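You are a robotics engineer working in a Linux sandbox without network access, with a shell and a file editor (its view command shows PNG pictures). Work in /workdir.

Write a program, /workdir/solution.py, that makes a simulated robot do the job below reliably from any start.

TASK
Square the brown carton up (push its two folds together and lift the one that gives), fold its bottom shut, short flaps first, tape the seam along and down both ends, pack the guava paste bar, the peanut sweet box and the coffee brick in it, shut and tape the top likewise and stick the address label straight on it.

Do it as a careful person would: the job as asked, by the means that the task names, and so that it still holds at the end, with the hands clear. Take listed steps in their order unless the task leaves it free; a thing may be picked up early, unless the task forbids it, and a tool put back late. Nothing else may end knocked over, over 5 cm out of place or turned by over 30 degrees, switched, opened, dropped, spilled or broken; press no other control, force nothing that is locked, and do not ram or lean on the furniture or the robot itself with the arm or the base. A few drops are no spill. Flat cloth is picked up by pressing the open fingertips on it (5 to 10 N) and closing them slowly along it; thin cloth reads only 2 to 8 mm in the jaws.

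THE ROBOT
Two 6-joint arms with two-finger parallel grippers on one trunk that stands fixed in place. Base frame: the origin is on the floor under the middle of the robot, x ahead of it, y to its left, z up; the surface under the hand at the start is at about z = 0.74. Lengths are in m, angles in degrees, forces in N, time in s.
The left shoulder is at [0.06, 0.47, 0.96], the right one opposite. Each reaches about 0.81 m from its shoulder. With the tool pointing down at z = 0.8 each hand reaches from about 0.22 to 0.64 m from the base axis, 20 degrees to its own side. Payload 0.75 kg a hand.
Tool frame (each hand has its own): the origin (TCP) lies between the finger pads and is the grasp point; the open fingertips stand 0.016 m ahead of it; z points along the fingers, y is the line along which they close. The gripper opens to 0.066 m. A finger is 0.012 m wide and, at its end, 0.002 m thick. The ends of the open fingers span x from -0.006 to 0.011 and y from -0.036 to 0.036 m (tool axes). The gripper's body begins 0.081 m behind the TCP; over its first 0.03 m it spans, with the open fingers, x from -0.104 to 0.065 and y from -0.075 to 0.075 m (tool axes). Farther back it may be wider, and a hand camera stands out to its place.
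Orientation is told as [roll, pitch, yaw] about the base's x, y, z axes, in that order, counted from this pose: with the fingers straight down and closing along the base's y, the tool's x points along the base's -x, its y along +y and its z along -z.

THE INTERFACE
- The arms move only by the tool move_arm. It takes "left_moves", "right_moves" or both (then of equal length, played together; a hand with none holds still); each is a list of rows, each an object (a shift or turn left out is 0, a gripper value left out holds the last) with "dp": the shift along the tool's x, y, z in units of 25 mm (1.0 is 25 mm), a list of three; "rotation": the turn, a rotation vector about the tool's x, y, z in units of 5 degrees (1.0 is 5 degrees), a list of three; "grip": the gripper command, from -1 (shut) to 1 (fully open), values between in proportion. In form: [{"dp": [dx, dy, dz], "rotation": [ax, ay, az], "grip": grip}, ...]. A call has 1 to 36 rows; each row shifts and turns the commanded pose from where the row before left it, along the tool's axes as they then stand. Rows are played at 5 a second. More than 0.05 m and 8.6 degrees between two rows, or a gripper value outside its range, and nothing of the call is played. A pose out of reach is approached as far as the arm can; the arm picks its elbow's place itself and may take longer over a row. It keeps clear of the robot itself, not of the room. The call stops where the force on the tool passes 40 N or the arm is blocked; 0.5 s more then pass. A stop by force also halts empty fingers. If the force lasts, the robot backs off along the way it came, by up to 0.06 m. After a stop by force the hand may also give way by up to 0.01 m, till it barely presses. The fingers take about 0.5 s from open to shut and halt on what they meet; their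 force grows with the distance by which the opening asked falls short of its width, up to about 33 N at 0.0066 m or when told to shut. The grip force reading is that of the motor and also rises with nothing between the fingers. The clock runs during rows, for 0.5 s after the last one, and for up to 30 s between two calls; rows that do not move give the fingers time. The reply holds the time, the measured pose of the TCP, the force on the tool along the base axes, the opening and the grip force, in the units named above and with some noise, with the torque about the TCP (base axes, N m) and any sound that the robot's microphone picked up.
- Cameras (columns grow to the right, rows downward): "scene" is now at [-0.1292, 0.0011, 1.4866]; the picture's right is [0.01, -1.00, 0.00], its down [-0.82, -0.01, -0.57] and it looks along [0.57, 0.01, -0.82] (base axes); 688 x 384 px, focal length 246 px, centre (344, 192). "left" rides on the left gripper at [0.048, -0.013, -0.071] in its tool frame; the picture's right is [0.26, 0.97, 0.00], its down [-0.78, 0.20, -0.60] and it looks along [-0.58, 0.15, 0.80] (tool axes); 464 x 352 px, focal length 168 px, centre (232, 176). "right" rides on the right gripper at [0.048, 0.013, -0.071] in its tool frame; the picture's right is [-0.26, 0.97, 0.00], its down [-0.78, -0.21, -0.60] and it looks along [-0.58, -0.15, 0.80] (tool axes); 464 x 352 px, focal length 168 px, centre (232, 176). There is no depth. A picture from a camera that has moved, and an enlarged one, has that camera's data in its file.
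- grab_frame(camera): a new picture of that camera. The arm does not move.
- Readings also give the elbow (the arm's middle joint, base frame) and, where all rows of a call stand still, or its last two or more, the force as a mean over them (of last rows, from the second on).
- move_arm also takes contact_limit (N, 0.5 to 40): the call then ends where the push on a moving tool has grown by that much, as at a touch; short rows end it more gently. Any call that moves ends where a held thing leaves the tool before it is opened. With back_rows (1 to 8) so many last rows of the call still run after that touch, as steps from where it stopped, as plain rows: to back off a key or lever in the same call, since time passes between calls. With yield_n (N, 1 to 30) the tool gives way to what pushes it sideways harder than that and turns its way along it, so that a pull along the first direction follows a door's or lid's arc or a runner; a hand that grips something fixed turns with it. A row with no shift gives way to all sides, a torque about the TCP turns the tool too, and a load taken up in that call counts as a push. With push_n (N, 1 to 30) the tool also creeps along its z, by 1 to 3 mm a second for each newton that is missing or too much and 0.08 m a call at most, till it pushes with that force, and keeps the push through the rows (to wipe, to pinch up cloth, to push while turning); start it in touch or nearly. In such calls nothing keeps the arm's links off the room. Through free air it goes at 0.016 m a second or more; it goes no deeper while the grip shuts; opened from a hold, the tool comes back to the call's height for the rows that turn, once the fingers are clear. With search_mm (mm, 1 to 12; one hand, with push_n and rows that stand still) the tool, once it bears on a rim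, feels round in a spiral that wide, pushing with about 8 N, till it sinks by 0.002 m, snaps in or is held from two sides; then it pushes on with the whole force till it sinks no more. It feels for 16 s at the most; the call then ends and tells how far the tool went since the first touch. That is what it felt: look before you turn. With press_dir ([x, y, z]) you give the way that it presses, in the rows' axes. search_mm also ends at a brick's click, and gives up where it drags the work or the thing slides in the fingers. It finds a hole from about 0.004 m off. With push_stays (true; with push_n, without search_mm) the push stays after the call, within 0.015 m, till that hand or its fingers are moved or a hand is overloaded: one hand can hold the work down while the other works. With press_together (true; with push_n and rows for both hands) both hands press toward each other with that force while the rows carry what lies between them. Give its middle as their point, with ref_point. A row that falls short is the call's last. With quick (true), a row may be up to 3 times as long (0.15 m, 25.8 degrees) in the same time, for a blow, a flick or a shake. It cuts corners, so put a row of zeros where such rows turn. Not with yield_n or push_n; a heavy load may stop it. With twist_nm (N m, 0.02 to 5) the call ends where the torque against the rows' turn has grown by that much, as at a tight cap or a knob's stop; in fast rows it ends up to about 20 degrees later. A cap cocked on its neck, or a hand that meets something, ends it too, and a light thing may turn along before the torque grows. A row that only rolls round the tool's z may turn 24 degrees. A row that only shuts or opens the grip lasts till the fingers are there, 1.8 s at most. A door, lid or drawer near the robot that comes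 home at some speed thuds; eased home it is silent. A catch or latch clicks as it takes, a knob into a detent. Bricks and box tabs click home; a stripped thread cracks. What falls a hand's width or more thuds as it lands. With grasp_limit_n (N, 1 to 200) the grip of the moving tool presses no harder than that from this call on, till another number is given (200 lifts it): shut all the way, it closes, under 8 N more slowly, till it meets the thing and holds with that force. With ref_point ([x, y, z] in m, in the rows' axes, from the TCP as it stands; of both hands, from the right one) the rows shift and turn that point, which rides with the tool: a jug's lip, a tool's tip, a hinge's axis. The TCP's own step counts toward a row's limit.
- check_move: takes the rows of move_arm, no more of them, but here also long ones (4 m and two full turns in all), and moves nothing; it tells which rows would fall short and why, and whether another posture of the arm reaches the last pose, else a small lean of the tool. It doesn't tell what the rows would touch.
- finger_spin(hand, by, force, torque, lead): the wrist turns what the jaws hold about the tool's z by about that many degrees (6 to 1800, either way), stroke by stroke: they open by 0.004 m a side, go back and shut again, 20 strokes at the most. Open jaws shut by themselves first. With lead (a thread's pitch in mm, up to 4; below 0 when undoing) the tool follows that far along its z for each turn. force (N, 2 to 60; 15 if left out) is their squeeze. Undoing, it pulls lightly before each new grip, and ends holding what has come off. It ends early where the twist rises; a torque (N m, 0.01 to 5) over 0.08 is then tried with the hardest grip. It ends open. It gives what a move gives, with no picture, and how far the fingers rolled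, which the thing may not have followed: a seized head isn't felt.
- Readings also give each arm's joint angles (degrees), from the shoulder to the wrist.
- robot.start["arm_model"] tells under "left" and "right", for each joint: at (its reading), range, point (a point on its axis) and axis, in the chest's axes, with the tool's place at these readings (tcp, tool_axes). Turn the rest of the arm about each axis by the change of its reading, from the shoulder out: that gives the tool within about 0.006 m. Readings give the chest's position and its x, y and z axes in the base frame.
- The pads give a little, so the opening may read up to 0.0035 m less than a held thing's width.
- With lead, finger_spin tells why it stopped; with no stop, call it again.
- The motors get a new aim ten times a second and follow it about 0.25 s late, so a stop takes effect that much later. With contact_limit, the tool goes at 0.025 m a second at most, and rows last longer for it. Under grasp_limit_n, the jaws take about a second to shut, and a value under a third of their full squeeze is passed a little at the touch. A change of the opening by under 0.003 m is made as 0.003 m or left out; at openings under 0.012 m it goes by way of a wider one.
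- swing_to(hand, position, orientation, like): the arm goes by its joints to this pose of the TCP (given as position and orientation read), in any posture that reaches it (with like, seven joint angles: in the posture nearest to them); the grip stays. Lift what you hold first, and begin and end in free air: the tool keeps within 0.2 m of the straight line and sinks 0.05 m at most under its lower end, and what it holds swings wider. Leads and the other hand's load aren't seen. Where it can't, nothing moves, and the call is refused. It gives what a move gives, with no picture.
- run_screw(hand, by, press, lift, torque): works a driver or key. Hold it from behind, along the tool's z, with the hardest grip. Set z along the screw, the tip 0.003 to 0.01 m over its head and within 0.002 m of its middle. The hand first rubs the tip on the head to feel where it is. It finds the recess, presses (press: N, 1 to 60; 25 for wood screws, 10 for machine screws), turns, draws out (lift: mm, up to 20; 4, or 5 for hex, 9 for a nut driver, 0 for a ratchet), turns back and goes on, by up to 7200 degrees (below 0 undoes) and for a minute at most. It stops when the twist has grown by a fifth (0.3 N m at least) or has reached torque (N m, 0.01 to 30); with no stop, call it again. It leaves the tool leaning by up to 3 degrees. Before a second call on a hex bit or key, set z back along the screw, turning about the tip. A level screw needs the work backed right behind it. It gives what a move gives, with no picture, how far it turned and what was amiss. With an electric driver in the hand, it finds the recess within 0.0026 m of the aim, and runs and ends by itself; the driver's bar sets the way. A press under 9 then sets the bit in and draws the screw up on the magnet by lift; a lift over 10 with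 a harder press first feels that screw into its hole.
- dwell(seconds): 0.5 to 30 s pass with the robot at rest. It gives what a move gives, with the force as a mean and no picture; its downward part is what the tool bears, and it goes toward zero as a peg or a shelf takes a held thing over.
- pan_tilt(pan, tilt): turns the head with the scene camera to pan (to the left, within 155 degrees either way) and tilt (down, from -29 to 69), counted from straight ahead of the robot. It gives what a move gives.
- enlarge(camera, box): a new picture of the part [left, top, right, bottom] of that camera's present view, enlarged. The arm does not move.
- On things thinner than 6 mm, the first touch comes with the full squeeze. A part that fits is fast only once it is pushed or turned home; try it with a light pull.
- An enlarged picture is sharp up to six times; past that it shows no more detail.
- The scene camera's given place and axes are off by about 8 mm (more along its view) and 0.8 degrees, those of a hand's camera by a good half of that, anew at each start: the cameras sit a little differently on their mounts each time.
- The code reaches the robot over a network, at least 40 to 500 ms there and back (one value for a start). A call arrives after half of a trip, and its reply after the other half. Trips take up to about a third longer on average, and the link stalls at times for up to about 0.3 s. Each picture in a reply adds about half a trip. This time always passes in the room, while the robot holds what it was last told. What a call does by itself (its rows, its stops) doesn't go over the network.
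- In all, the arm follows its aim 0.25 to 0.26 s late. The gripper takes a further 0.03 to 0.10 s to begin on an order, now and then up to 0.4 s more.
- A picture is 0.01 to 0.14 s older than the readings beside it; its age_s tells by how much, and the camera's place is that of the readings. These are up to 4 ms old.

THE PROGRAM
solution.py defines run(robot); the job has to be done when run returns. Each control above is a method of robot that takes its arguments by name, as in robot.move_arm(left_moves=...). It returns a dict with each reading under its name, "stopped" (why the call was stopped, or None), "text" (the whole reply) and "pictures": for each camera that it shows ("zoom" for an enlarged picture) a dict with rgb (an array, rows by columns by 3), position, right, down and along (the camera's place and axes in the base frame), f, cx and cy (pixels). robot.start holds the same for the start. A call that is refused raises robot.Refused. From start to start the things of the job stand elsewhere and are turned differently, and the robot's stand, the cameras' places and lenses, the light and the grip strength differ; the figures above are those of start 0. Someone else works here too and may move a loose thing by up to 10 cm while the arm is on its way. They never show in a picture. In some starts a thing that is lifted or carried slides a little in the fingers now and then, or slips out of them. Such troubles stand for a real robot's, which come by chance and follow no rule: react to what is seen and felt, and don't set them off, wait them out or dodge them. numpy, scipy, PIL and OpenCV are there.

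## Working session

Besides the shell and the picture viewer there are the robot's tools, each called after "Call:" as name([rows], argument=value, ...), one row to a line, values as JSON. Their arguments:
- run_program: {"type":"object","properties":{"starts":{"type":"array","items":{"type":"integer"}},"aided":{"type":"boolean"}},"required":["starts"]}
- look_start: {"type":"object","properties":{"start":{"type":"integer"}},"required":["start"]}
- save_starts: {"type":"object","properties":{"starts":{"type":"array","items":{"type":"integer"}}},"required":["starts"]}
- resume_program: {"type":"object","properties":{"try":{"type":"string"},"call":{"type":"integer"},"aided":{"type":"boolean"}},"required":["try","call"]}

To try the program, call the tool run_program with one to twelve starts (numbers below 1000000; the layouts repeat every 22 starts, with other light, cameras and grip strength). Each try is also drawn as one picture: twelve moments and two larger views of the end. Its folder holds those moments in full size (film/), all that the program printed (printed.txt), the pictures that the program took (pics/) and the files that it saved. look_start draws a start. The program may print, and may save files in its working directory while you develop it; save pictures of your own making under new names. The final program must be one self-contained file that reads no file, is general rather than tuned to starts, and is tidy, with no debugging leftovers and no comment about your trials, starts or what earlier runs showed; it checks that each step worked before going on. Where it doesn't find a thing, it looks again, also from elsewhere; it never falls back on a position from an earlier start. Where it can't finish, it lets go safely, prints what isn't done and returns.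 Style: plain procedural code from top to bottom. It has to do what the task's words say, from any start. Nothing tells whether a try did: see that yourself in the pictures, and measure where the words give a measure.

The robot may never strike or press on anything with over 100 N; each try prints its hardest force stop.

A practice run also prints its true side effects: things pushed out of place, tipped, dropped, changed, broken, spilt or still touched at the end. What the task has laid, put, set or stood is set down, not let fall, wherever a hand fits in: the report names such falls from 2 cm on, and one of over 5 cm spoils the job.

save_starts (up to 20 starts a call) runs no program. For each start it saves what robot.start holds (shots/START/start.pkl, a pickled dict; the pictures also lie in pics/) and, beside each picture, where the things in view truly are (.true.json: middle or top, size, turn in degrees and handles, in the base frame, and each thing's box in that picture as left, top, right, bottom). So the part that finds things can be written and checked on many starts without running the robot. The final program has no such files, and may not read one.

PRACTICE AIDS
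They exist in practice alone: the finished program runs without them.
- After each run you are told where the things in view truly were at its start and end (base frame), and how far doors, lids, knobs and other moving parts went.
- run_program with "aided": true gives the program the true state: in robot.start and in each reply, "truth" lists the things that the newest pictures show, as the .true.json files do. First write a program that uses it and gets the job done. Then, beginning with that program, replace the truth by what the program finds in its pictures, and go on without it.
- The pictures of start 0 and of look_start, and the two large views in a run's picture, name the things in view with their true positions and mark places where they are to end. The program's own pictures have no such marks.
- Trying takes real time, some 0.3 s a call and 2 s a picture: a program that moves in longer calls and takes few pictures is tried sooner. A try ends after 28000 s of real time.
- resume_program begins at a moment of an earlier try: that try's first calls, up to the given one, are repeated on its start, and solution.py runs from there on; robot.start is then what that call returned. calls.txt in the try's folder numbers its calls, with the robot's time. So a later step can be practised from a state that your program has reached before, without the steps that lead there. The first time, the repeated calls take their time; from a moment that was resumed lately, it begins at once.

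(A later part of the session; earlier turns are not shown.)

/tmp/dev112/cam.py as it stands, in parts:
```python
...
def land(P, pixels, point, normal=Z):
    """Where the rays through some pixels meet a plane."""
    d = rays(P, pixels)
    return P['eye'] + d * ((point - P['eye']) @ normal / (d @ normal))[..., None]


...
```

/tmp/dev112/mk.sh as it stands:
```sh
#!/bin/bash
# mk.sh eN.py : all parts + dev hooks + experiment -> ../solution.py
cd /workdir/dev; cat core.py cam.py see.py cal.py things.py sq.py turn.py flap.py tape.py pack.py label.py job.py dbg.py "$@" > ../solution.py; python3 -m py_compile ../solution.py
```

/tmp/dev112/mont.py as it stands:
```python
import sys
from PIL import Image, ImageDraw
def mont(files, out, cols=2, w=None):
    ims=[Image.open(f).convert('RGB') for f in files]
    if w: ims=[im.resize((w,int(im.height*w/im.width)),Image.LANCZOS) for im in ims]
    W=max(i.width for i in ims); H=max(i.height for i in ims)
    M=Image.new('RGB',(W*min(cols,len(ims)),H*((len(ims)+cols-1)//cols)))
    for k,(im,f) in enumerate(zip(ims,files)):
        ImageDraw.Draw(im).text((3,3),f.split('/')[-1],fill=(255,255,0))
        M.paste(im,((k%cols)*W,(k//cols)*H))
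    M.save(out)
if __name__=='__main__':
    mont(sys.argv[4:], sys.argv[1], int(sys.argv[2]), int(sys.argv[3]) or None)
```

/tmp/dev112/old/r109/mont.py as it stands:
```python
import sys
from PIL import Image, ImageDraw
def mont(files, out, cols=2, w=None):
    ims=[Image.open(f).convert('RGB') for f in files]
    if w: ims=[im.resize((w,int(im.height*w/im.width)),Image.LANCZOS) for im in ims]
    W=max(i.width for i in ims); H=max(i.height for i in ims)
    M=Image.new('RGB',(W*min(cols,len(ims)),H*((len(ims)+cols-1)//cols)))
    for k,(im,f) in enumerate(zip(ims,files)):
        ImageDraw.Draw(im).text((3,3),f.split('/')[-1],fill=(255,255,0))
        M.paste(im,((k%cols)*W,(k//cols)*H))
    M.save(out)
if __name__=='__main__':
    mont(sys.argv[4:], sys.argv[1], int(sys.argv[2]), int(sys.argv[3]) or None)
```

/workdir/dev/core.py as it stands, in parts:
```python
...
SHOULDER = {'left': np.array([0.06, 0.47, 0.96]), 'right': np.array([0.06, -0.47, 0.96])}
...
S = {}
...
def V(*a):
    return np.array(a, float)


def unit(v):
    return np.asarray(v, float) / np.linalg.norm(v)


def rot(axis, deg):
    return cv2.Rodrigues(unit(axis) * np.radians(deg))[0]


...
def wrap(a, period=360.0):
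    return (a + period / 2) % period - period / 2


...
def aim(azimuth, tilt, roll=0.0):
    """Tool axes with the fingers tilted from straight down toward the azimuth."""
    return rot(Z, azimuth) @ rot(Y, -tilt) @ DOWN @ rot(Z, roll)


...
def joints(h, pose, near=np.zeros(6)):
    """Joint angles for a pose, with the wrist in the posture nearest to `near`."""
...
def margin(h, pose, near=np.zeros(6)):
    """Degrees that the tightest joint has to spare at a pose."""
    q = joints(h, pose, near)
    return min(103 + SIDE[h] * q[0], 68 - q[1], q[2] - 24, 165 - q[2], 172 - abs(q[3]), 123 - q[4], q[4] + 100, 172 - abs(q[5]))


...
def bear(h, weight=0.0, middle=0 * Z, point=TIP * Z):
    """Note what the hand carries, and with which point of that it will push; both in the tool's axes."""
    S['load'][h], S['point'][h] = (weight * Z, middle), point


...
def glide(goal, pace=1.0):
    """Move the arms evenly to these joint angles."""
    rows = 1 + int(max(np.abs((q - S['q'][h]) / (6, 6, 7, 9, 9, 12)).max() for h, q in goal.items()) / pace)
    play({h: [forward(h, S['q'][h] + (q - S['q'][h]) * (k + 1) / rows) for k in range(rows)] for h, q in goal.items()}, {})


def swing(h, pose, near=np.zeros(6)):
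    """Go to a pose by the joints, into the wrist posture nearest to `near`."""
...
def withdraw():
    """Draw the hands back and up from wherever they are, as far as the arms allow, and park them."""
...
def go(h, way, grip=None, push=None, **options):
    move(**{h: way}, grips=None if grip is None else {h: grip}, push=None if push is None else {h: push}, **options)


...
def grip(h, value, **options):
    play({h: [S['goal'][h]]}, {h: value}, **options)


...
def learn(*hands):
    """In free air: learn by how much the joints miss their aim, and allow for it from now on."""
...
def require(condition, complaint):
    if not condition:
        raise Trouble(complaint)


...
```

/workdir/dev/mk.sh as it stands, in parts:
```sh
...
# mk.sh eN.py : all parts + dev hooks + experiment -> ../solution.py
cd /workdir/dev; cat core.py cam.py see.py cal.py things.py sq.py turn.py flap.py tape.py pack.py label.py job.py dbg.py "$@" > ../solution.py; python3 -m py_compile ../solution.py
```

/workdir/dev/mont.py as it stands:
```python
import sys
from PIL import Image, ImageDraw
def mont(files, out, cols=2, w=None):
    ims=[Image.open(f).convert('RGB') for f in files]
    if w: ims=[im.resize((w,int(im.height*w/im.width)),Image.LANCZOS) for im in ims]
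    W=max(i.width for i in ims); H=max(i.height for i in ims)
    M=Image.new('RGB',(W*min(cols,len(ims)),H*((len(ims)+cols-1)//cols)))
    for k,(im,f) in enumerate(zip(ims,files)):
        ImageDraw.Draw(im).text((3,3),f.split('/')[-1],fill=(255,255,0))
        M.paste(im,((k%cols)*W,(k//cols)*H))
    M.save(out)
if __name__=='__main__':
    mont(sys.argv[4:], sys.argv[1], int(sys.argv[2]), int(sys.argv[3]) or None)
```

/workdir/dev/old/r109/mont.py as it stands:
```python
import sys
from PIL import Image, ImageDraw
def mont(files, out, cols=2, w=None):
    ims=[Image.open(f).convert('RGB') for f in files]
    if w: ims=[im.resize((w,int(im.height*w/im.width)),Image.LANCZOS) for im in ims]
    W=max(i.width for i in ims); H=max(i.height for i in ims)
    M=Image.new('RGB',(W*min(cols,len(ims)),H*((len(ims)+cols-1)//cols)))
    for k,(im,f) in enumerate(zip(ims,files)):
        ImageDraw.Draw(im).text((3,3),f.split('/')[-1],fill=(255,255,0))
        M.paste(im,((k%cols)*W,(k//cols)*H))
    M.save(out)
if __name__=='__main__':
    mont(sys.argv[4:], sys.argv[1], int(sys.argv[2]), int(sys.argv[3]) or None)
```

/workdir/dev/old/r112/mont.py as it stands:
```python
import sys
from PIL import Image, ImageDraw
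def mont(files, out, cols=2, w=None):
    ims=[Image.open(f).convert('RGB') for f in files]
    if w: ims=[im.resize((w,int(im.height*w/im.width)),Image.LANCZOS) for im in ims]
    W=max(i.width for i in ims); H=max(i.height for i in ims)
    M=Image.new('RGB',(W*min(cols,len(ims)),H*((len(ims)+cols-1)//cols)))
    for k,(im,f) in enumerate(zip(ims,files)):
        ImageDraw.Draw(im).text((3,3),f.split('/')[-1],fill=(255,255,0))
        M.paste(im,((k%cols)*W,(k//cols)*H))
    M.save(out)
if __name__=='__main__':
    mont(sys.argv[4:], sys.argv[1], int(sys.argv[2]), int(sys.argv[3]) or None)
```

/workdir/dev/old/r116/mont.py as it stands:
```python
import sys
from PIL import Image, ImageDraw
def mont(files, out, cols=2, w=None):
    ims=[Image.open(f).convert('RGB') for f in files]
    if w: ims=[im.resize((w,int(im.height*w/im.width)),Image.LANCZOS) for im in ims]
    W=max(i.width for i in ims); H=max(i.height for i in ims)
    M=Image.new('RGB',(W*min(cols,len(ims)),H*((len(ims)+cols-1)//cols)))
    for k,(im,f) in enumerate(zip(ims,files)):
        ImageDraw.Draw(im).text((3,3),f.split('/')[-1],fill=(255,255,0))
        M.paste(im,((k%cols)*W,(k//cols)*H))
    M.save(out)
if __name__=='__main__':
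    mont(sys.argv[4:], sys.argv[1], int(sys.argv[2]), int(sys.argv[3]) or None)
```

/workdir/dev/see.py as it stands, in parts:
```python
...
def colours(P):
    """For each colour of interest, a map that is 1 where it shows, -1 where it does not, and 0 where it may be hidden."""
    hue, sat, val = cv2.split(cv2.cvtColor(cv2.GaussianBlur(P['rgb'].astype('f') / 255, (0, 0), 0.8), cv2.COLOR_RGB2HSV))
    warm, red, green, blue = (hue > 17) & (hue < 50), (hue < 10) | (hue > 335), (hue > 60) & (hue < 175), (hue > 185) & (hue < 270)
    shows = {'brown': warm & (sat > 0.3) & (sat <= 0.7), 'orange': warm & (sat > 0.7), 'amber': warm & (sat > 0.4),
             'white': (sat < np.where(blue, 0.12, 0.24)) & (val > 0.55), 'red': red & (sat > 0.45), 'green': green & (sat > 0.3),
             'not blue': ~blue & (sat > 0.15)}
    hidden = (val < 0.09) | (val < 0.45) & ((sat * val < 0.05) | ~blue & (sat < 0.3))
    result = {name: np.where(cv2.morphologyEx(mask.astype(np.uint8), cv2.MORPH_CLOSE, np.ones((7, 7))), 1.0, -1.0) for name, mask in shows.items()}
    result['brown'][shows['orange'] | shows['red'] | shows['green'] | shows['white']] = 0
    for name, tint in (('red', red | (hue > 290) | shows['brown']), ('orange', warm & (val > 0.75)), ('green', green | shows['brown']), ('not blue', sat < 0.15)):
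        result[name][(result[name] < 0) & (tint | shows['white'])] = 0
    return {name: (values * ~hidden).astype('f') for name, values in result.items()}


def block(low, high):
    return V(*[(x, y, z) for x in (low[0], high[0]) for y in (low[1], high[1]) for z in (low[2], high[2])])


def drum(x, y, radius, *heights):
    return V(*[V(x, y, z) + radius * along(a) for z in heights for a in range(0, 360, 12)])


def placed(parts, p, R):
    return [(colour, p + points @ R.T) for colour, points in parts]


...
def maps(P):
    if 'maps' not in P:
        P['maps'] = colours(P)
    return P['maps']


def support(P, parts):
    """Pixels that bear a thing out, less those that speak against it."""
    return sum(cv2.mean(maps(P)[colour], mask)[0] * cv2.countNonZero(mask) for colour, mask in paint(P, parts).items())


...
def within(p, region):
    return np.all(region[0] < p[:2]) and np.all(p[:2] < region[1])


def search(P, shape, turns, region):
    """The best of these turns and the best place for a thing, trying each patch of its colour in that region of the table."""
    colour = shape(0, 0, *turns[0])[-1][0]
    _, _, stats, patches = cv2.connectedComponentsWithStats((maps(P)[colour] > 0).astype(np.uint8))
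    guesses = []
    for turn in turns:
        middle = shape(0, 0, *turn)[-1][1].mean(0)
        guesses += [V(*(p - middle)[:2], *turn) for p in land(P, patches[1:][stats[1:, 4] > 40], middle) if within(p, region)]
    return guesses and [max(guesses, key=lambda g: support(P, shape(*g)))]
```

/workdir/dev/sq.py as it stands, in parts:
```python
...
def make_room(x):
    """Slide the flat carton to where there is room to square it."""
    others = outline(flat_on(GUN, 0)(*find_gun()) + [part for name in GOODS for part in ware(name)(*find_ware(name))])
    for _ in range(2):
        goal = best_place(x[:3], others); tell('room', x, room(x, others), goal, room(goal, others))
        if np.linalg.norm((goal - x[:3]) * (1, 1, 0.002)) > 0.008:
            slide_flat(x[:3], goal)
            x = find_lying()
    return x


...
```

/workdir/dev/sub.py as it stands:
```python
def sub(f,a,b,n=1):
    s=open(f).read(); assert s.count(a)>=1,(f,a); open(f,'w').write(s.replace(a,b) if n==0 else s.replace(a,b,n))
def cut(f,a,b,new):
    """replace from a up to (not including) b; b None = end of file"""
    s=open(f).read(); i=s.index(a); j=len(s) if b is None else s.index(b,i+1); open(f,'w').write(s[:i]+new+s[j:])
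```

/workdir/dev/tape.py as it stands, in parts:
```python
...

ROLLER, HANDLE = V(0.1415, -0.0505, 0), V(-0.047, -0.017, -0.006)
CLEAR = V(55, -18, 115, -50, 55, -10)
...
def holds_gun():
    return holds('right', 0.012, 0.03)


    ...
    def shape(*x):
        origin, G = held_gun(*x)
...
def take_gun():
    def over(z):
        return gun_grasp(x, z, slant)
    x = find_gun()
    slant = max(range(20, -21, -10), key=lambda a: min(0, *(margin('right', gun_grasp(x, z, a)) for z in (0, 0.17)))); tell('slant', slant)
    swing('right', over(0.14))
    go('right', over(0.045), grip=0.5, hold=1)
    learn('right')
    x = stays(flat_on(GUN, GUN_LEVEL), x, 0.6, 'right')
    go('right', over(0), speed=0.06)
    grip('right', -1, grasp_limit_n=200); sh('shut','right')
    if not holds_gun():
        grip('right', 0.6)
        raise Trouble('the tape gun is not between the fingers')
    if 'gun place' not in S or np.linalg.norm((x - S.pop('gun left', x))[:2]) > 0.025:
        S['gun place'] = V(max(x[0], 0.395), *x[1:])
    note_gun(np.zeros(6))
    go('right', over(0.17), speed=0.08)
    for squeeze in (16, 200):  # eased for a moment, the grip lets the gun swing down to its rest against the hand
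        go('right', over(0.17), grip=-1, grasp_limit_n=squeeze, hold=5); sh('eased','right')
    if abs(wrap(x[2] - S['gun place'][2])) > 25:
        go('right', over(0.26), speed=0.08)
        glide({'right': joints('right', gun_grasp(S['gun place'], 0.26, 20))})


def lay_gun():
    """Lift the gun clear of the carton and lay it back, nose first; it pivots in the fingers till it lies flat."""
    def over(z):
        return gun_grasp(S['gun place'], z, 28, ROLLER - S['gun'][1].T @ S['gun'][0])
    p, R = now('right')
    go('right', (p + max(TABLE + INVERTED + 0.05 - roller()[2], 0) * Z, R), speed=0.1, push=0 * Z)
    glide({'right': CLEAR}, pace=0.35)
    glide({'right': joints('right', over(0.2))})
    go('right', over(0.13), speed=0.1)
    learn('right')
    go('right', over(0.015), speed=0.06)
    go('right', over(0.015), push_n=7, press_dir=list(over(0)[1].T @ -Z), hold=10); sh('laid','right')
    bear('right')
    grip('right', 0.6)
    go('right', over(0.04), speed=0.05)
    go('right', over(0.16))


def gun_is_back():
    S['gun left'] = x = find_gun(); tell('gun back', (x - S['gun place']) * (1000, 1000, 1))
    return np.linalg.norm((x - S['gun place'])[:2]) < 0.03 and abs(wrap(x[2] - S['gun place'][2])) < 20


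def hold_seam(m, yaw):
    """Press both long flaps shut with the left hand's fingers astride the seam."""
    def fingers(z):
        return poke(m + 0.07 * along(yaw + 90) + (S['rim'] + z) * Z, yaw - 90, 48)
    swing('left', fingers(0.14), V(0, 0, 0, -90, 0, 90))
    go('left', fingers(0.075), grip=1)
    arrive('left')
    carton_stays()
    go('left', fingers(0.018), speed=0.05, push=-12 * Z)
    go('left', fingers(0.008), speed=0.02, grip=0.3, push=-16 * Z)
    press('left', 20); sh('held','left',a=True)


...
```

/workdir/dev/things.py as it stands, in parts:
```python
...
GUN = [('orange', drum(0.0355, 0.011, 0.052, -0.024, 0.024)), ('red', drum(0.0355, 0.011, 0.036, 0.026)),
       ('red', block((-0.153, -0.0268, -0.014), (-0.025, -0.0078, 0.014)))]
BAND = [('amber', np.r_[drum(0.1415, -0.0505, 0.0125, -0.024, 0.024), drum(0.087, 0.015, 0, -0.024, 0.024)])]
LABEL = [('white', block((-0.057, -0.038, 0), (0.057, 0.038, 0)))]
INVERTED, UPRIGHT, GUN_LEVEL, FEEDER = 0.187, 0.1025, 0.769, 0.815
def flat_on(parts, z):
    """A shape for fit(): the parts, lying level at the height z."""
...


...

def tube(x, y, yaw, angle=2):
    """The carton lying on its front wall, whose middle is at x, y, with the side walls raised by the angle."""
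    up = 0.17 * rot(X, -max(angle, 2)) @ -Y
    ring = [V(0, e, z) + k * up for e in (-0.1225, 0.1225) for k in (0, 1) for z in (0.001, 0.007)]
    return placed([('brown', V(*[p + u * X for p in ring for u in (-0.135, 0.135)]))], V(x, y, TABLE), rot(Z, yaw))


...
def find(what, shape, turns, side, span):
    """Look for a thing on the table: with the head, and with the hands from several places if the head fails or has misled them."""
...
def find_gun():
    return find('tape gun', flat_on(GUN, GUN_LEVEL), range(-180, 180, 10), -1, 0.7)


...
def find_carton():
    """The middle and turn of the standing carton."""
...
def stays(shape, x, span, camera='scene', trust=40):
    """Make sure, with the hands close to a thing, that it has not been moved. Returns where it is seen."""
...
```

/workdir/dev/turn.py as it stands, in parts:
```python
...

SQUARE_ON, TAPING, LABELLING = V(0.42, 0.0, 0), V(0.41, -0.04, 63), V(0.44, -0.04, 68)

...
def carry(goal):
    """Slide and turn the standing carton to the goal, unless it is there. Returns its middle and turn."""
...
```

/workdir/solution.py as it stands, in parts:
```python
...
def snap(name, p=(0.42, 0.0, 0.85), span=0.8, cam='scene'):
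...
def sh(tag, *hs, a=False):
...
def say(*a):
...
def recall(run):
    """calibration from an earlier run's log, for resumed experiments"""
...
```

View /tmp/v.png

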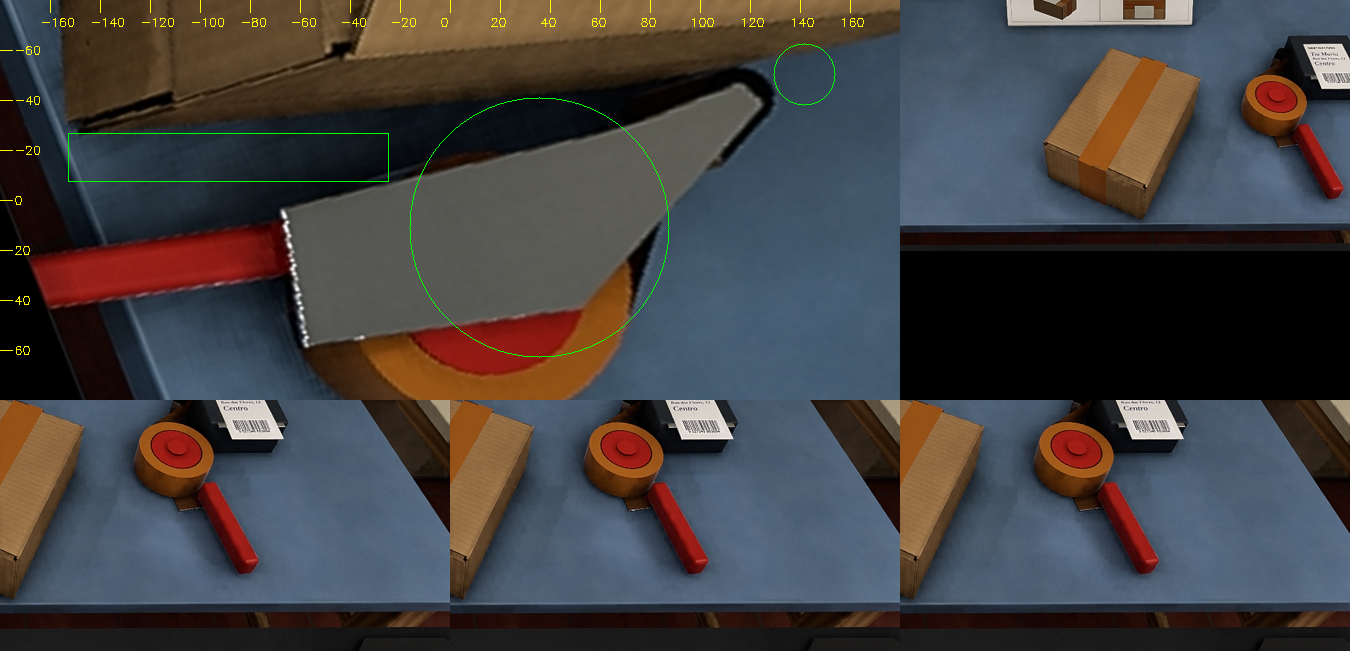

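```bash
cd /workdir/dev; grep -n "find_gun\|GUN, \|gun left" core.py cam.py see.py cal.py things.py sq.py turn.py flap.py tape.py pack.py label.py job.py | cut -c1-170
python3 - <<'P'
from sub import *
sub('see.py',"""'not blue': ~blue & (sat > 0.15)}""","""'not blue': ~blue & (sat > 0.15), 'grey': sat < 0.2}""")
sub('see.py',"""        guesses += [V(*(p - middle)[:2], *turn) for p in land(P, patches[1:][stats[1:, 4] > 40], middle) if within(p, region)]""",
"""        guesses += [V(*p[:2], *turn) for p in land(P, patches[1:][stats[1:, 4] > 40], middle) - middle if within(p, region)]""")
sub('things.py',"BAND = [","""OVERTURNED = [GUN[0], ('red', drum(0.0355, 0.011, 0.036, -0.024)),
              ('grey', np.insert(V((-45, -28), (-45, 26), (68, 25), (148, -47), (141, -57)), 2, -27, axis=1) / 1000),
              ('red', block((-0.153, -0.0268, -0.014), (-0.055, -0.0078, 0.014)))]
BAND = [""")
sub('things.py',"def tube(",'''def lying_gun(x, y, yaw, roll=0):
    """The tape gun lying on its plate, or with its plate up if it has rolled over."""
    return placed(OVERTURNED if roll > 90 else GUN, V(x, y, GUN_LEVEL), rot(Z, yaw) @ rot(X, 180 * (roll > 90)))


def tube(''')
sub('things.py',"find('tape gun', flat_on(GUN, GUN_LEVEL), range(-180, 180, 10), -1, 0.7)","find('tape gun', lying_gun, [(yaw, roll) for yaw in range(-180, 180, 10) for roll in (0, 180)], -1, 0.7)")
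sub('sq.py',"flat_on(GUN, 0)(*find_gun())","lying_gun(*find_gun())")
sub('turn.py',"SQUARE_ON, TAPING, LABELLING = V(0.42, 0.0, 0), V(0.41, -0.04, 63), V(0.44, -0.04, 68)","SQUARE_ON, TAPING, ASIDE, LABELLING = V(0.42, 0.0, 0), V(0.41, -0.04, 63), V(0.45, 0.06, 63), V(0.44, -0.04, 68)")
sub('tape.py',"ROLLER, HANDLE = V(0.1415, -0.0505, 0), V(-0.047, -0.017, -0.006)","ROLLER, HANDLE, BUTT = V(0.1415, -0.0505, 0), V(-0.047, -0.017, -0.006), V(-0.13, -0.017, 0)")
sub('tape.py',"""    x = find_gun()
    slant = max""","""    x = find_gun()
    require(x[3] < 90, 'the tape gun lies overturned')
    x = x[:3]
    slant = max""")
sub('tape.py',"stays(flat_on(GUN, GUN_LEVEL), x, 0.6, 'right')","stays(lying_gun, x, 0.6, 'right')")
cut('tape.py',"def gun_is_back():","def hold_seam",'''def near_its_place(x, distance, turn):
    return x[3] < 90 and np.linalg.norm(x[:2] - S['gun place'][:2]) < distance and abs(wrap(x[2] - S['gun place'][2])) < turn


def gun_is_back():
    x = find_gun()
    if near_its_place(x, 0.03, 20):
        S['gun left'] = x[:3]
        return True


def fetch_gun():
    """Raise the fallen gun by the end of its handle till it hangs, and lay it down by its place, right way up."""
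    def butt():
        return V(*x[:2], GUN_LEVEL) + rot(Z, x[2]) @ rot(X, roll) @ BUTT
    def over(z, tilt, skew):
        return butt() + z * Z, aim(x[2] + roll + skew, tilt)
    def lowering(ahead, z, tilt):
        return place + ahead * X + z * Z, aim(0, tilt)
    withdraw()
    x = find_gun(); say('fetch', x)
    if near_its_place(x, 0.08, 40):
        return
    roll, (m, yaw) = 180 * (x[3] > 90), find_carton()
    if np.all(np.abs((butt() - m) @ rot(Z, yaw))[:2] < (0.2, 0.235)):
        carry(ASIDE)
        x = find_gun(); say('aside', x)
        roll = 180 * (x[3] > 90)
    hold = max([(tilt, skew) for skew in (0, -12, 12) for tilt in (0, -10, 10, -20, 20)],
               key=lambda a: min(3, *(margin('right', over(z, *a)) for z in (0, 0.14)))); say('hold', hold, butt(), joints('right', over(0, *hold)).round())
    swing('right', over(0.14, *hold))
    go('right', over(0.045, *hold), grip=0.7, hold=1)
    learn('right')
    x = stays(lying_gun, x, 0.6); say('stays', x); snap('over', butt(), 0.6, 'right')
    go('right', over(0, *hold), speed=0.06)
    grip('right', -1, grasp_limit_n=200); sh('gripped','right'); snap('gripped')
    try:
        require(holds_gun(), 'the tape gun is not between the fingers')
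        bear('right', 4.5)
        out = (butt() - SHOULDER['right']) * (1, 1, 0)
        hanging = butt() - max(np.linalg.norm(out) - 0.45, 0) * unit(out) + 0.32 * Z, over(0, 0, hold[1])[1]
        go('right', [over(0.14, *hold), hanging], speed=0.08); sh('hanging','right'); snap('hanging')
        place = V(0.29, S['gun place'][1] - 0.017, GUN_LEVEL)
        glide({'right': joints('right', lowering(0.2, 0.32, 0))}, pace=0.5); sh('turned','right'); snap('turned')
        go('right', lowering(0.24, 0.3, 55), turn=25); sh('tilted','right'); snap('tilted')
        require(holds_gun(), 'the tape gun has slipped out of the fingers')
        go('right', [lowering(0.14, 0.25, 45)], speed=0.05); sh('low1','right'); snap('low1')
        go('right', [lowering(0.06, 0.18, 30)], speed=0.05); sh('low2','right'); snap('low2')
        go('right', [lowering(0.015, 0.09, 12), lowering(0, 0.012, 0)], speed=0.06); sh('low3','right'); snap('low3')
        go('right', lowering(0, 0.012, 0), push_n=4, hold=6); sh('down','right')
    finally:
        bear('right')
        grip('right', 0.6)
    withdraw()
    require(near_its_place(find_gun(), 0.2, 40), 'the tape gun does not lie right way up')


''')
sub('tape.py',"""        lay_gun()
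    carry(TAPING)
""","""        lay_gun()
    if 'gun place' in S and 'gun left' not in S:
        fetch_gun()
    carry(TAPING)
""")
P
cat > x13.py <<'P'
def main(robot):
    recall("[{'left': [1.5302, -0.3332, 0.0857, -2.6406, 1.562, -1.4524], 'right': [0.6719, -0.1554, -0.0307, -0.2979, -1.4808, -0.2363]}, {'left': [0.0044, -0.0008, -0.0108, 0.2889, -0.203, -0.2572], 'right': [-0.0029, 0.0006, -0.0045, -0.0939, -0.0487, 0.1427], 'scene': [-0.0039, -0.002, 0.0092, 0.2597, -0.2013, -0.555]}]")
    S.update(carton=TAPING, rim=INVERTED, short=90, near=52, far=52); S['gun place']=V(0.427,-0.281,2)
    fetch_gun(); say('end', find_gun()); snap('end')
P
./mk.sh x13.py
```

```text
things.py:77:def find_gun():
things.py:78:    return find('tape gun', flat_on(GUN, GUN_LEVEL), range(-180, 180, 10), -1, 0.7)
sq.py:80:    others = outline(flat_on(GUN, 0)(*find_gun()) + [part for name in GOODS for part in ware(name)(*find_ware(name))])
tape.py:41:        return placed(BAND + GUN, p + R @ origin, R @ G)
tape.py:66:    x = find_gun()
tape.py:71:    x = stays(flat_on(GUN, GUN_LEVEL), x, 0.6, 'right')
tape.py:77:    if 'gun place' not in S or np.linalg.norm((x - S.pop('gun left', x))[:2]) > 0.025:
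tape.py:107:    S['gun left'] = x = find_gun(); tell('gun back', (x - S['gun place']) * (1000, 1000, 1))
```

Call:
resume_program(try="161_start5005", call=215)

```text
start 5005: the program ran to its end; ended at 434 s after 47 calls; force stops 0; side effects: none; picture: runs/165_start5005/film.png
truly, at the start (base frame, m): brown carton middle [0.438, 0.094, 0.742], turned -99.0 degrees; guava paste bar middle [0.347, 0.32, 0.759], turned -57.0 degrees; brown carton inside top [0.394, 0.102, 0.828], turned -99.0 degrees; peanut sweet box middle [0.452, 0.329, 0.759], turned 97.0 degrees; coffee brick middle [0.564, 0.356, 0.761], turned -80.0 degrees; address label middle [0.635, -0.432, 0.815], turned -101.0 degrees; brown carton back bottom flap middle [0.318, -0.058, 0.752], turned to 0.0 degrees (shut 90.0, open 0.0); brown carton left bottom flap middle [0.355, 0.144, 0.749], turned to 0.0 degrees (shut 90.0, open 0.0); brown carton left wall middle [0.444, 0.129, 0.749], turned to 2.0 degrees (shut 90.0, open 0.0); brown carton back wall middle [0.411, -0.073, 0.752], turned to 178.0 degrees (shut 90.0, open 0.0); brown carton front bottom flap middle [0.346, 0.11, 0.742], turned to 0.0 degrees (shut 90.0, open 0.0); brown carton left top flap middle [0.533, 0.114, 0.749], turned to 0.0 degrees (shut 90.0, open 0.0); brown carton back top flap middle [0.503, -0.089, 0.752], turned to 0.0 degrees (shut 90.0, open 0.0); brown carton front top flap middle [0.531, 0.079, 0.742], turned to 0.0 degrees (shut 90.0, open 0.0); red tape gun middle [0.427, -0.281, 0.769], turned 2.0 degrees; leaflet middle [0.723, 0.114, 0.873], turned -89.0 degrees
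truly, at the end (base frame, m): brown carton middle [0.403, -0.025, 0.876], turned -28.0 degrees; guava paste bar middle [0.347, 0.32, 0.759], turned -57.0 degrees; peanut sweet box middle [0.452, 0.329, 0.759], turned 97.0 degrees; coffee brick middle [0.564, 0.356, 0.761], turned -80.0 degrees; address label middle [0.635, -0.432, 0.815], turned -101.0 degrees; brown carton front top flap middle [0.403, -0.026, 0.783], turned to -0.2 degrees (shut 90.0, open 0.0); red tape gun middle [0.364, -0.107, 0.767], turned -21.0 degrees; brown carton left top flap middle [0.338, 0.107, 0.787], turned to -0.0 degrees (shut 90.0, open 0.0); brown carton left wall middle [0.338, 0.107, 0.876], turned to 88.4 degrees (shut 90.0, open 0.0); brown carton left bottom flap middle [0.375, 0.086, 0.924], turned to 88.6 degrees (shut 90.0, open 0.0); brown carton front bottom flap middle [0.419, 0.005, 0.954], turned to 52.0 degrees (shut 90.0, open 0.0); brown carton right bottom flap middle [0.515, 0.014, 0.924], turned to 88.6 degrees (shut 90.0, open 0.0); brown carton back top flap middle [0.488, 0.126, 0.783], turned to 0.4 degrees (shut 90.0, open 0.0); brown carton back bottom flap middle [0.472, 0.096, 0.954], turned to 52.1 degrees (shut 90.0, open 0.0); brown carton back wall middle [0.488, 0.126, 0.876], turned to 91.6 degrees (shut 90.0, open 0.0)
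truly, parts that move: brown carton back bottom flap turns from 90 (shut) to 0 (open) degrees: 0 at the start, 0 to 52.2 on the way, 52.1 at the end; brown carton left bottom flap turns from 90 (shut) to 0 (open) degrees: 0 at the start, 0 to 88.6 on the way, 88.6 at the end; brown carton left wall turns from 90 (shut) to 0 (open) degrees: 2 at the start, 2 to 88.5 on the way, 88.4 at the end; brown carton back wall turns from 90 (shut) to 0 (open) degrees: 178 at the start, 91.5 to 178 on the way, 91.6 at the end; brown carton front bottom flap turns from 90 (shut) to 0 (open) degrees: 0 at the start, 0 to 52 on the way, 52 at the end; brown carton left top flap turns from 90 (shut) to 0 (open) degrees: 0 at the start, 0 to 0 on the way, -0 at the end; brown carton back top flap turns from 90 (shut) to 0 (open) degrees: 0 at the start, 0 to 0.4 on the way, 0.4 at the end; brown carton front top flap turns from 90 (shut) to 0 (open) degrees: 0 at the start, -0.2 to 1 on the way, -0.2 at the end
fetch [  0.3704  -0.1021 -17.4669 194.838 ]
aside [  0.3705  -0.1026 -18.9036 164.5711]
hold (0, 0) [ 0.253  -0.0444  0.769 ] [ 66.  39.  90.   0.  51. -95.]
ABORT step None Trouble('something was moved while the hand was on its way') fetch_gun:1276 stays:741
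```

```bash
cd /workdir/dev; d=../runs/165_start5005; grep seen $d/log.txt | cut -c1-130; ls $d/*.png; python3 mont.py /tmp/v.png 2 500 $(ls $d/s*.png | tail -2)
```

```text
   seen red3 scene [411 -54  -8 -41] moved [ 74  -1  12 -41] vis 0.56 col 0.32 spilt 0.12
   seen red3 scene [376 -59 -14  39] moved [36 -6  6 39] vis 0.67 col 0.35 spilt 0.02
   seen red3 right [460 -57  -3  -4] moved [ 54 -20 -13  -4] vis 0.43 col 0.21 spilt 0.02
   seen red4 right [ 738 -694    7  232] moved [ 63 -53 -33  52] vis 0.08 col 0.90 spilt 0.10
   seen red4 right [ 371 -102  -17  189] moved [-14   9   3   9] vis 0.64 col 0.87 spilt 0.02
   seen red4 right [ 370 -102  -17  195] moved [-1  0  0  6] vis 0.70 col 0.88 spilt 0.02
   seen brown5 scene [404  25  76] moved [-6 65 13] vis 0.94 col 0.99 spilt 0.03
   seen brown5 scene [404  25  76] moved [0 0 0] vis 0.94 col 0.99 spilt 0.03
   seen stays brown5 scene [404  25  76] moved [0 0 0] vis 0.94 col 0.99 spilt 0.04
   seen brown5 scene [451  53  64] moved [ 1 -7  6] vis 0.94 col 0.99 spilt 0.05
   seen red4 scene [ 371 -102  -19  159] moved [ 34  -3   1 -21] vis 0.98 col 0.94 spilt 0.03
   seen red4 scene [ 370 -103  -19  165] moved [0 0 0 5] vis 0.98 col 0.94 spilt 0.02
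   seen stays red4 scene [374 -99 -16 165] moved [3 3 3 0] vis 0.14 col 0.91 spilt 0.04
../runs/165_start5005/film.png
../runs/165_start5005/s01_poor_red3.png
../runs/165_start5005/s02_poor_red3.png
../runs/165_start5005/s03_poor_red3.png
../runs/165_start5005/s04_poor_red4.png
../runs/165_start5005/s05_poor_red4.png
../runs/165_start5005/s06_poor_red4.png
../runs/165_start5005/s07_poor_red4.png
```

View /tmp/v.png

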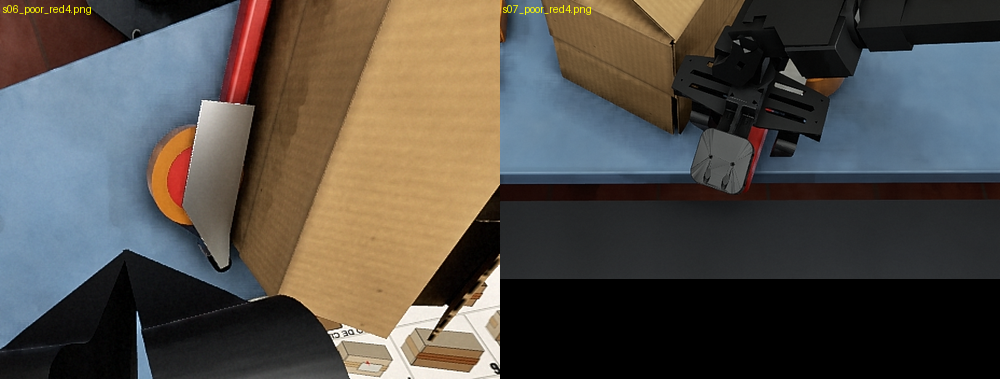

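```bash
cd /workdir/dev; python3 - <<'P'
from sub import *
cut('see.py',"def search(",None,'''def search(P, shape, turns, region):
    """The best of these turns and the best place for a thing, trying each patch of its colours in that region of the table."""
    patches, guesses = {}, []
    for turn in turns:
        for colour, points in dict(shape(0, 0, *turn)).items():
            if colour not in patches:
                _, _, stats, middles = cv2.connectedComponentsWithStats((maps(P)[colour] > 0).astype(np.uint8))
                patches[colour] = middles[1:][stats[1:, 4] > 40]
            guesses += [V(*p[:2], *turn) for p in land(P, patches[colour], points.mean(0)) - points.mean(0) if within(p, region)]
    return guesses and [max(guesses, key=lambda g: support(P, shape(*g)))]
''')
sub('tape.py',"""    withdraw()
    x = find_gun(); say('fetch', x)
""","""    withdraw()
    (m, yaw), x = find_carton(), find_gun(); say('fetch', x)
""")
sub('tape.py',"    roll, (m, yaw) = 180 * (x[3] > 90), find_carton()\n","    roll = 180 * (x[3] > 90)\n")
sub('tape.py',"x = stays(lying_gun, x, 0.6); say('stays', x); snap('over', butt(), 0.6, 'right')","x = stays(lying_gun, x, 0.6, 'right'); say('stays', x)")
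P
./mk.sh x13.py
```

```text
(no output)
```

Call:
resume_program(try="161_start5005", call=215)

```text
start 5005: the program ran to its end; ended at 478 s after 73 calls; force stops 0; side effects: none; picture: runs/166_start5005/film.png
truly, at the start (base frame, m): brown carton middle [0.438, 0.094, 0.742], turned -99.0 degrees; guava paste bar middle [0.347, 0.32, 0.759], turned -57.0 degrees; brown carton inside top [0.394, 0.102, 0.828], turned -99.0 degrees; peanut sweet box middle [0.452, 0.329, 0.759], turned 97.0 degrees; coffee brick middle [0.564, 0.356, 0.761], turned -80.0 degrees; address label middle [0.635, -0.432, 0.815], turned -101.0 degrees; brown carton back bottom flap middle [0.318, -0.058, 0.752], turned to 0.0 degrees (shut 90.0, open 0.0); brown carton left bottom flap middle [0.355, 0.144, 0.749], turned to 0.0 degrees (shut 90.0, open 0.0); brown carton left wall middle [0.444, 0.129, 0.749], turned to 2.0 degrees (shut 90.0, open 0.0); brown carton back wall middle [0.411, -0.073, 0.752], turned to 178.0 degrees (shut 90.0, open 0.0); brown carton front bottom flap middle [0.346, 0.11, 0.742], turned to 0.0 degrees (shut 90.0, open 0.0); brown carton left top flap middle [0.533, 0.114, 0.749], turned to 0.0 degrees (shut 90.0, open 0.0); brown carton back top flap middle [0.503, -0.089, 0.752], turned to 0.0 degrees (shut 90.0, open 0.0); brown carton front top flap middle [0.531, 0.079, 0.742], turned to 0.0 degrees (shut 90.0, open 0.0); red tape gun middle [0.427, -0.281, 0.769], turned 2.0 degrees; leaflet middle [0.723, 0.114, 0.873], turned -89.0 degrees
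truly, at the end (base frame, m): brown carton middle [0.402, -0.025, 0.876], turned -28.0 degrees; guava paste bar middle [0.347, 0.32, 0.759], turned -57.0 degrees; peanut sweet box middle [0.452, 0.329, 0.759], turned 97.0 degrees; coffee brick middle [0.564, 0.356, 0.761], turned -80.0 degrees; address label middle [0.635, -0.432, 0.815], turned -101.0 degrees; red tape gun middle [0.406, -0.285, 0.769], turned -2.0 degrees; label feeder middle [0.661, -0.437, 0.777], turned -101.0 degrees
truly, parts that move: brown carton back bottom flap turns from 90 (shut) to 0 (open) degrees: 0 at the start, 0 to 52.2 on the way, 52.1 at the end; brown carton left bottom flap turns from 90 (shut) to 0 (open) degrees: 0 at the start, 0 to 88.6 on the way, 88.6 at the end; brown carton left wall turns from 90 (shut) to 0 (open) degrees: 2 at the start, 2 to 88.5 on the way, 88.5 at the end; brown carton back wall turns from 90 (shut) to 0 (open) degrees: 178 at the start, 91.5 to 178 on the way, 91.5 at the end; brown carton front bottom flap turns from 90 (shut) to 0 (open) degrees: 0 at the start, 0 to 52 on the way, 52 at the end; brown carton left top flap turns from 90 (shut) to 0 (open) degrees: 0 at the start, 0 to 0 on the way, -0 at the end; brown carton back top flap turns from 90 (shut) to 0 (open) degrees: 0 at the start, 0 to 0.4 on the way, 0.4 at the end; brown carton front top flap turns from 90 (shut) to 0 (open) degrees: 0 at the start, -0.3 to 1 on the way, -0.3 at the end
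fetch [  0.3704  -0.1021 -17.2547 188.6313]
aside [  0.3708  -0.1026 -18.7873 170.6981]
hold (0, 0) [ 0.2532 -0.0446  0.769 ] [ 66.  39.  90.   0.  51. -96.]
stays [  0.373   -0.1048 -18.5571 170.6976]
end [ 0.413  -0.2831 -1.576  18.2931]
```

```bash
cd /workdir/dev; d=../runs/166_start5005; grep -v "^   seen brown" $d/log.txt | cut -c1-130;  python3 mont.py /tmp/v.png 3 420 $(ls $d/s*.png | tail -9)
```

```text
   seen red3 scene [414 -53  -7  18] moved [ 74 -21   3  18] vis 0.57 col 0.31 spilt 0.12
   seen red3 scene [406 -53  -8 -40] moved [ 69 -14   2 -40] vis 0.55 col 0.33 spilt 0.13
   seen red3 right [459 -55  -2  -9] moved [ 54 -17 -12  -9] vis 0.45 col 0.20 spilt 0.02
   seen red4 right [738  22 214 160] moved [ 43  32  54 -20] vis 0.69 col 0.85 spilt 0.44
   seen red4 right [730  15 215 175] moved [-8 -7  1 15] vis 0.68 col 0.88 spilt 0.45
   seen red4 right [ 371 -102  -17  187] moved [-13   9   3   7] vis 0.69 col 0.88 spilt 0.02
   seen red4 right [ 370 -102  -17  189] moved [0 0 0 1] vis 0.80 col 0.86 spilt 0.02
fetch [  0.3704  -0.1021 -17.2547 188.6313]
   seen stays brown5 scene [404  24  76] moved [-1  0  0] vis 0.94 col 0.99 spilt 0.03
carried 414s |l 389 184 829 lag 1,1,1 F-5,2,-0 |r 504 -64 833 lag 1,-1,0 F13,7,-4  
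   seen red4 scene [ 370 -102  -19  167] moved [ 32  -8   1 -13] vis 0.98 col 0.94 spilt 0.02
   seen red4 scene [ 371 -103  -19  171] moved [0 0 0 3] vis 0.98 col 0.94 spilt 0.03
aside [  0.3708  -0.1026 -18.7873 170.6981]
hold (0, 0) [ 0.2532 -0.0446  0.769 ] [ 66.  39.  90.   0.  51. -96.]
   seen stays red4 right [ 373 -105  -19  171] moved [ 2 -2  0  0] vis 0.99 col 1.00 spilt 0.00
stays [  0.373   -0.1048 -18.5571 170.6976]
gripped 437s |r 254 -49 768 lag 1,2,1 F0,0,4 w21.7  
hanging 443s |r 249 -63 1086 lag -1,1,3 F-5,-10,-10 w21.7  
turned 448s |r 491 -301 1087 lag -1,3,2 F-3,-1,-4 w21.7  
tilted 452s |r 530 -300 1060 lag 0,2,9 F10,5,-4 w21.7  
low1 456s |r 430 -299 1021 lag 0,1,-2 F6,4,1 w21.7  
low2 460s |r 351 -300 954 lag -1,2,-5 F2,2,2 w21.7  
low3 464s |r 293 -298 782 lag -3,0,-1 F-4,-2,2 w22.0  
down 467s |r 293 -297 780 lag -3,-1,1 F-4,-2,5 w21.7  
   seen red3 scene [ 413 -283   -2   10] moved [ 2 -2 -2 10] vis 0.99 col 0.95 spilt 0.02
   seen red3 scene [ 413 -283   -2   14] moved [0 0 0 4] vis 0.99 col 0.95 spilt 0.02
   seen red3 scene [ 413 -283   -2   10] moved [ 2 -3 -2 10] vis 0.99 col 0.95 spilt 0.02
   seen red3 scene [ 413 -283   -2   18] moved [0 0 0 8] vis 0.99 col 0.95 spilt 0.03
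end [ 0.413  -0.2831 -1.576  18.2931]
```

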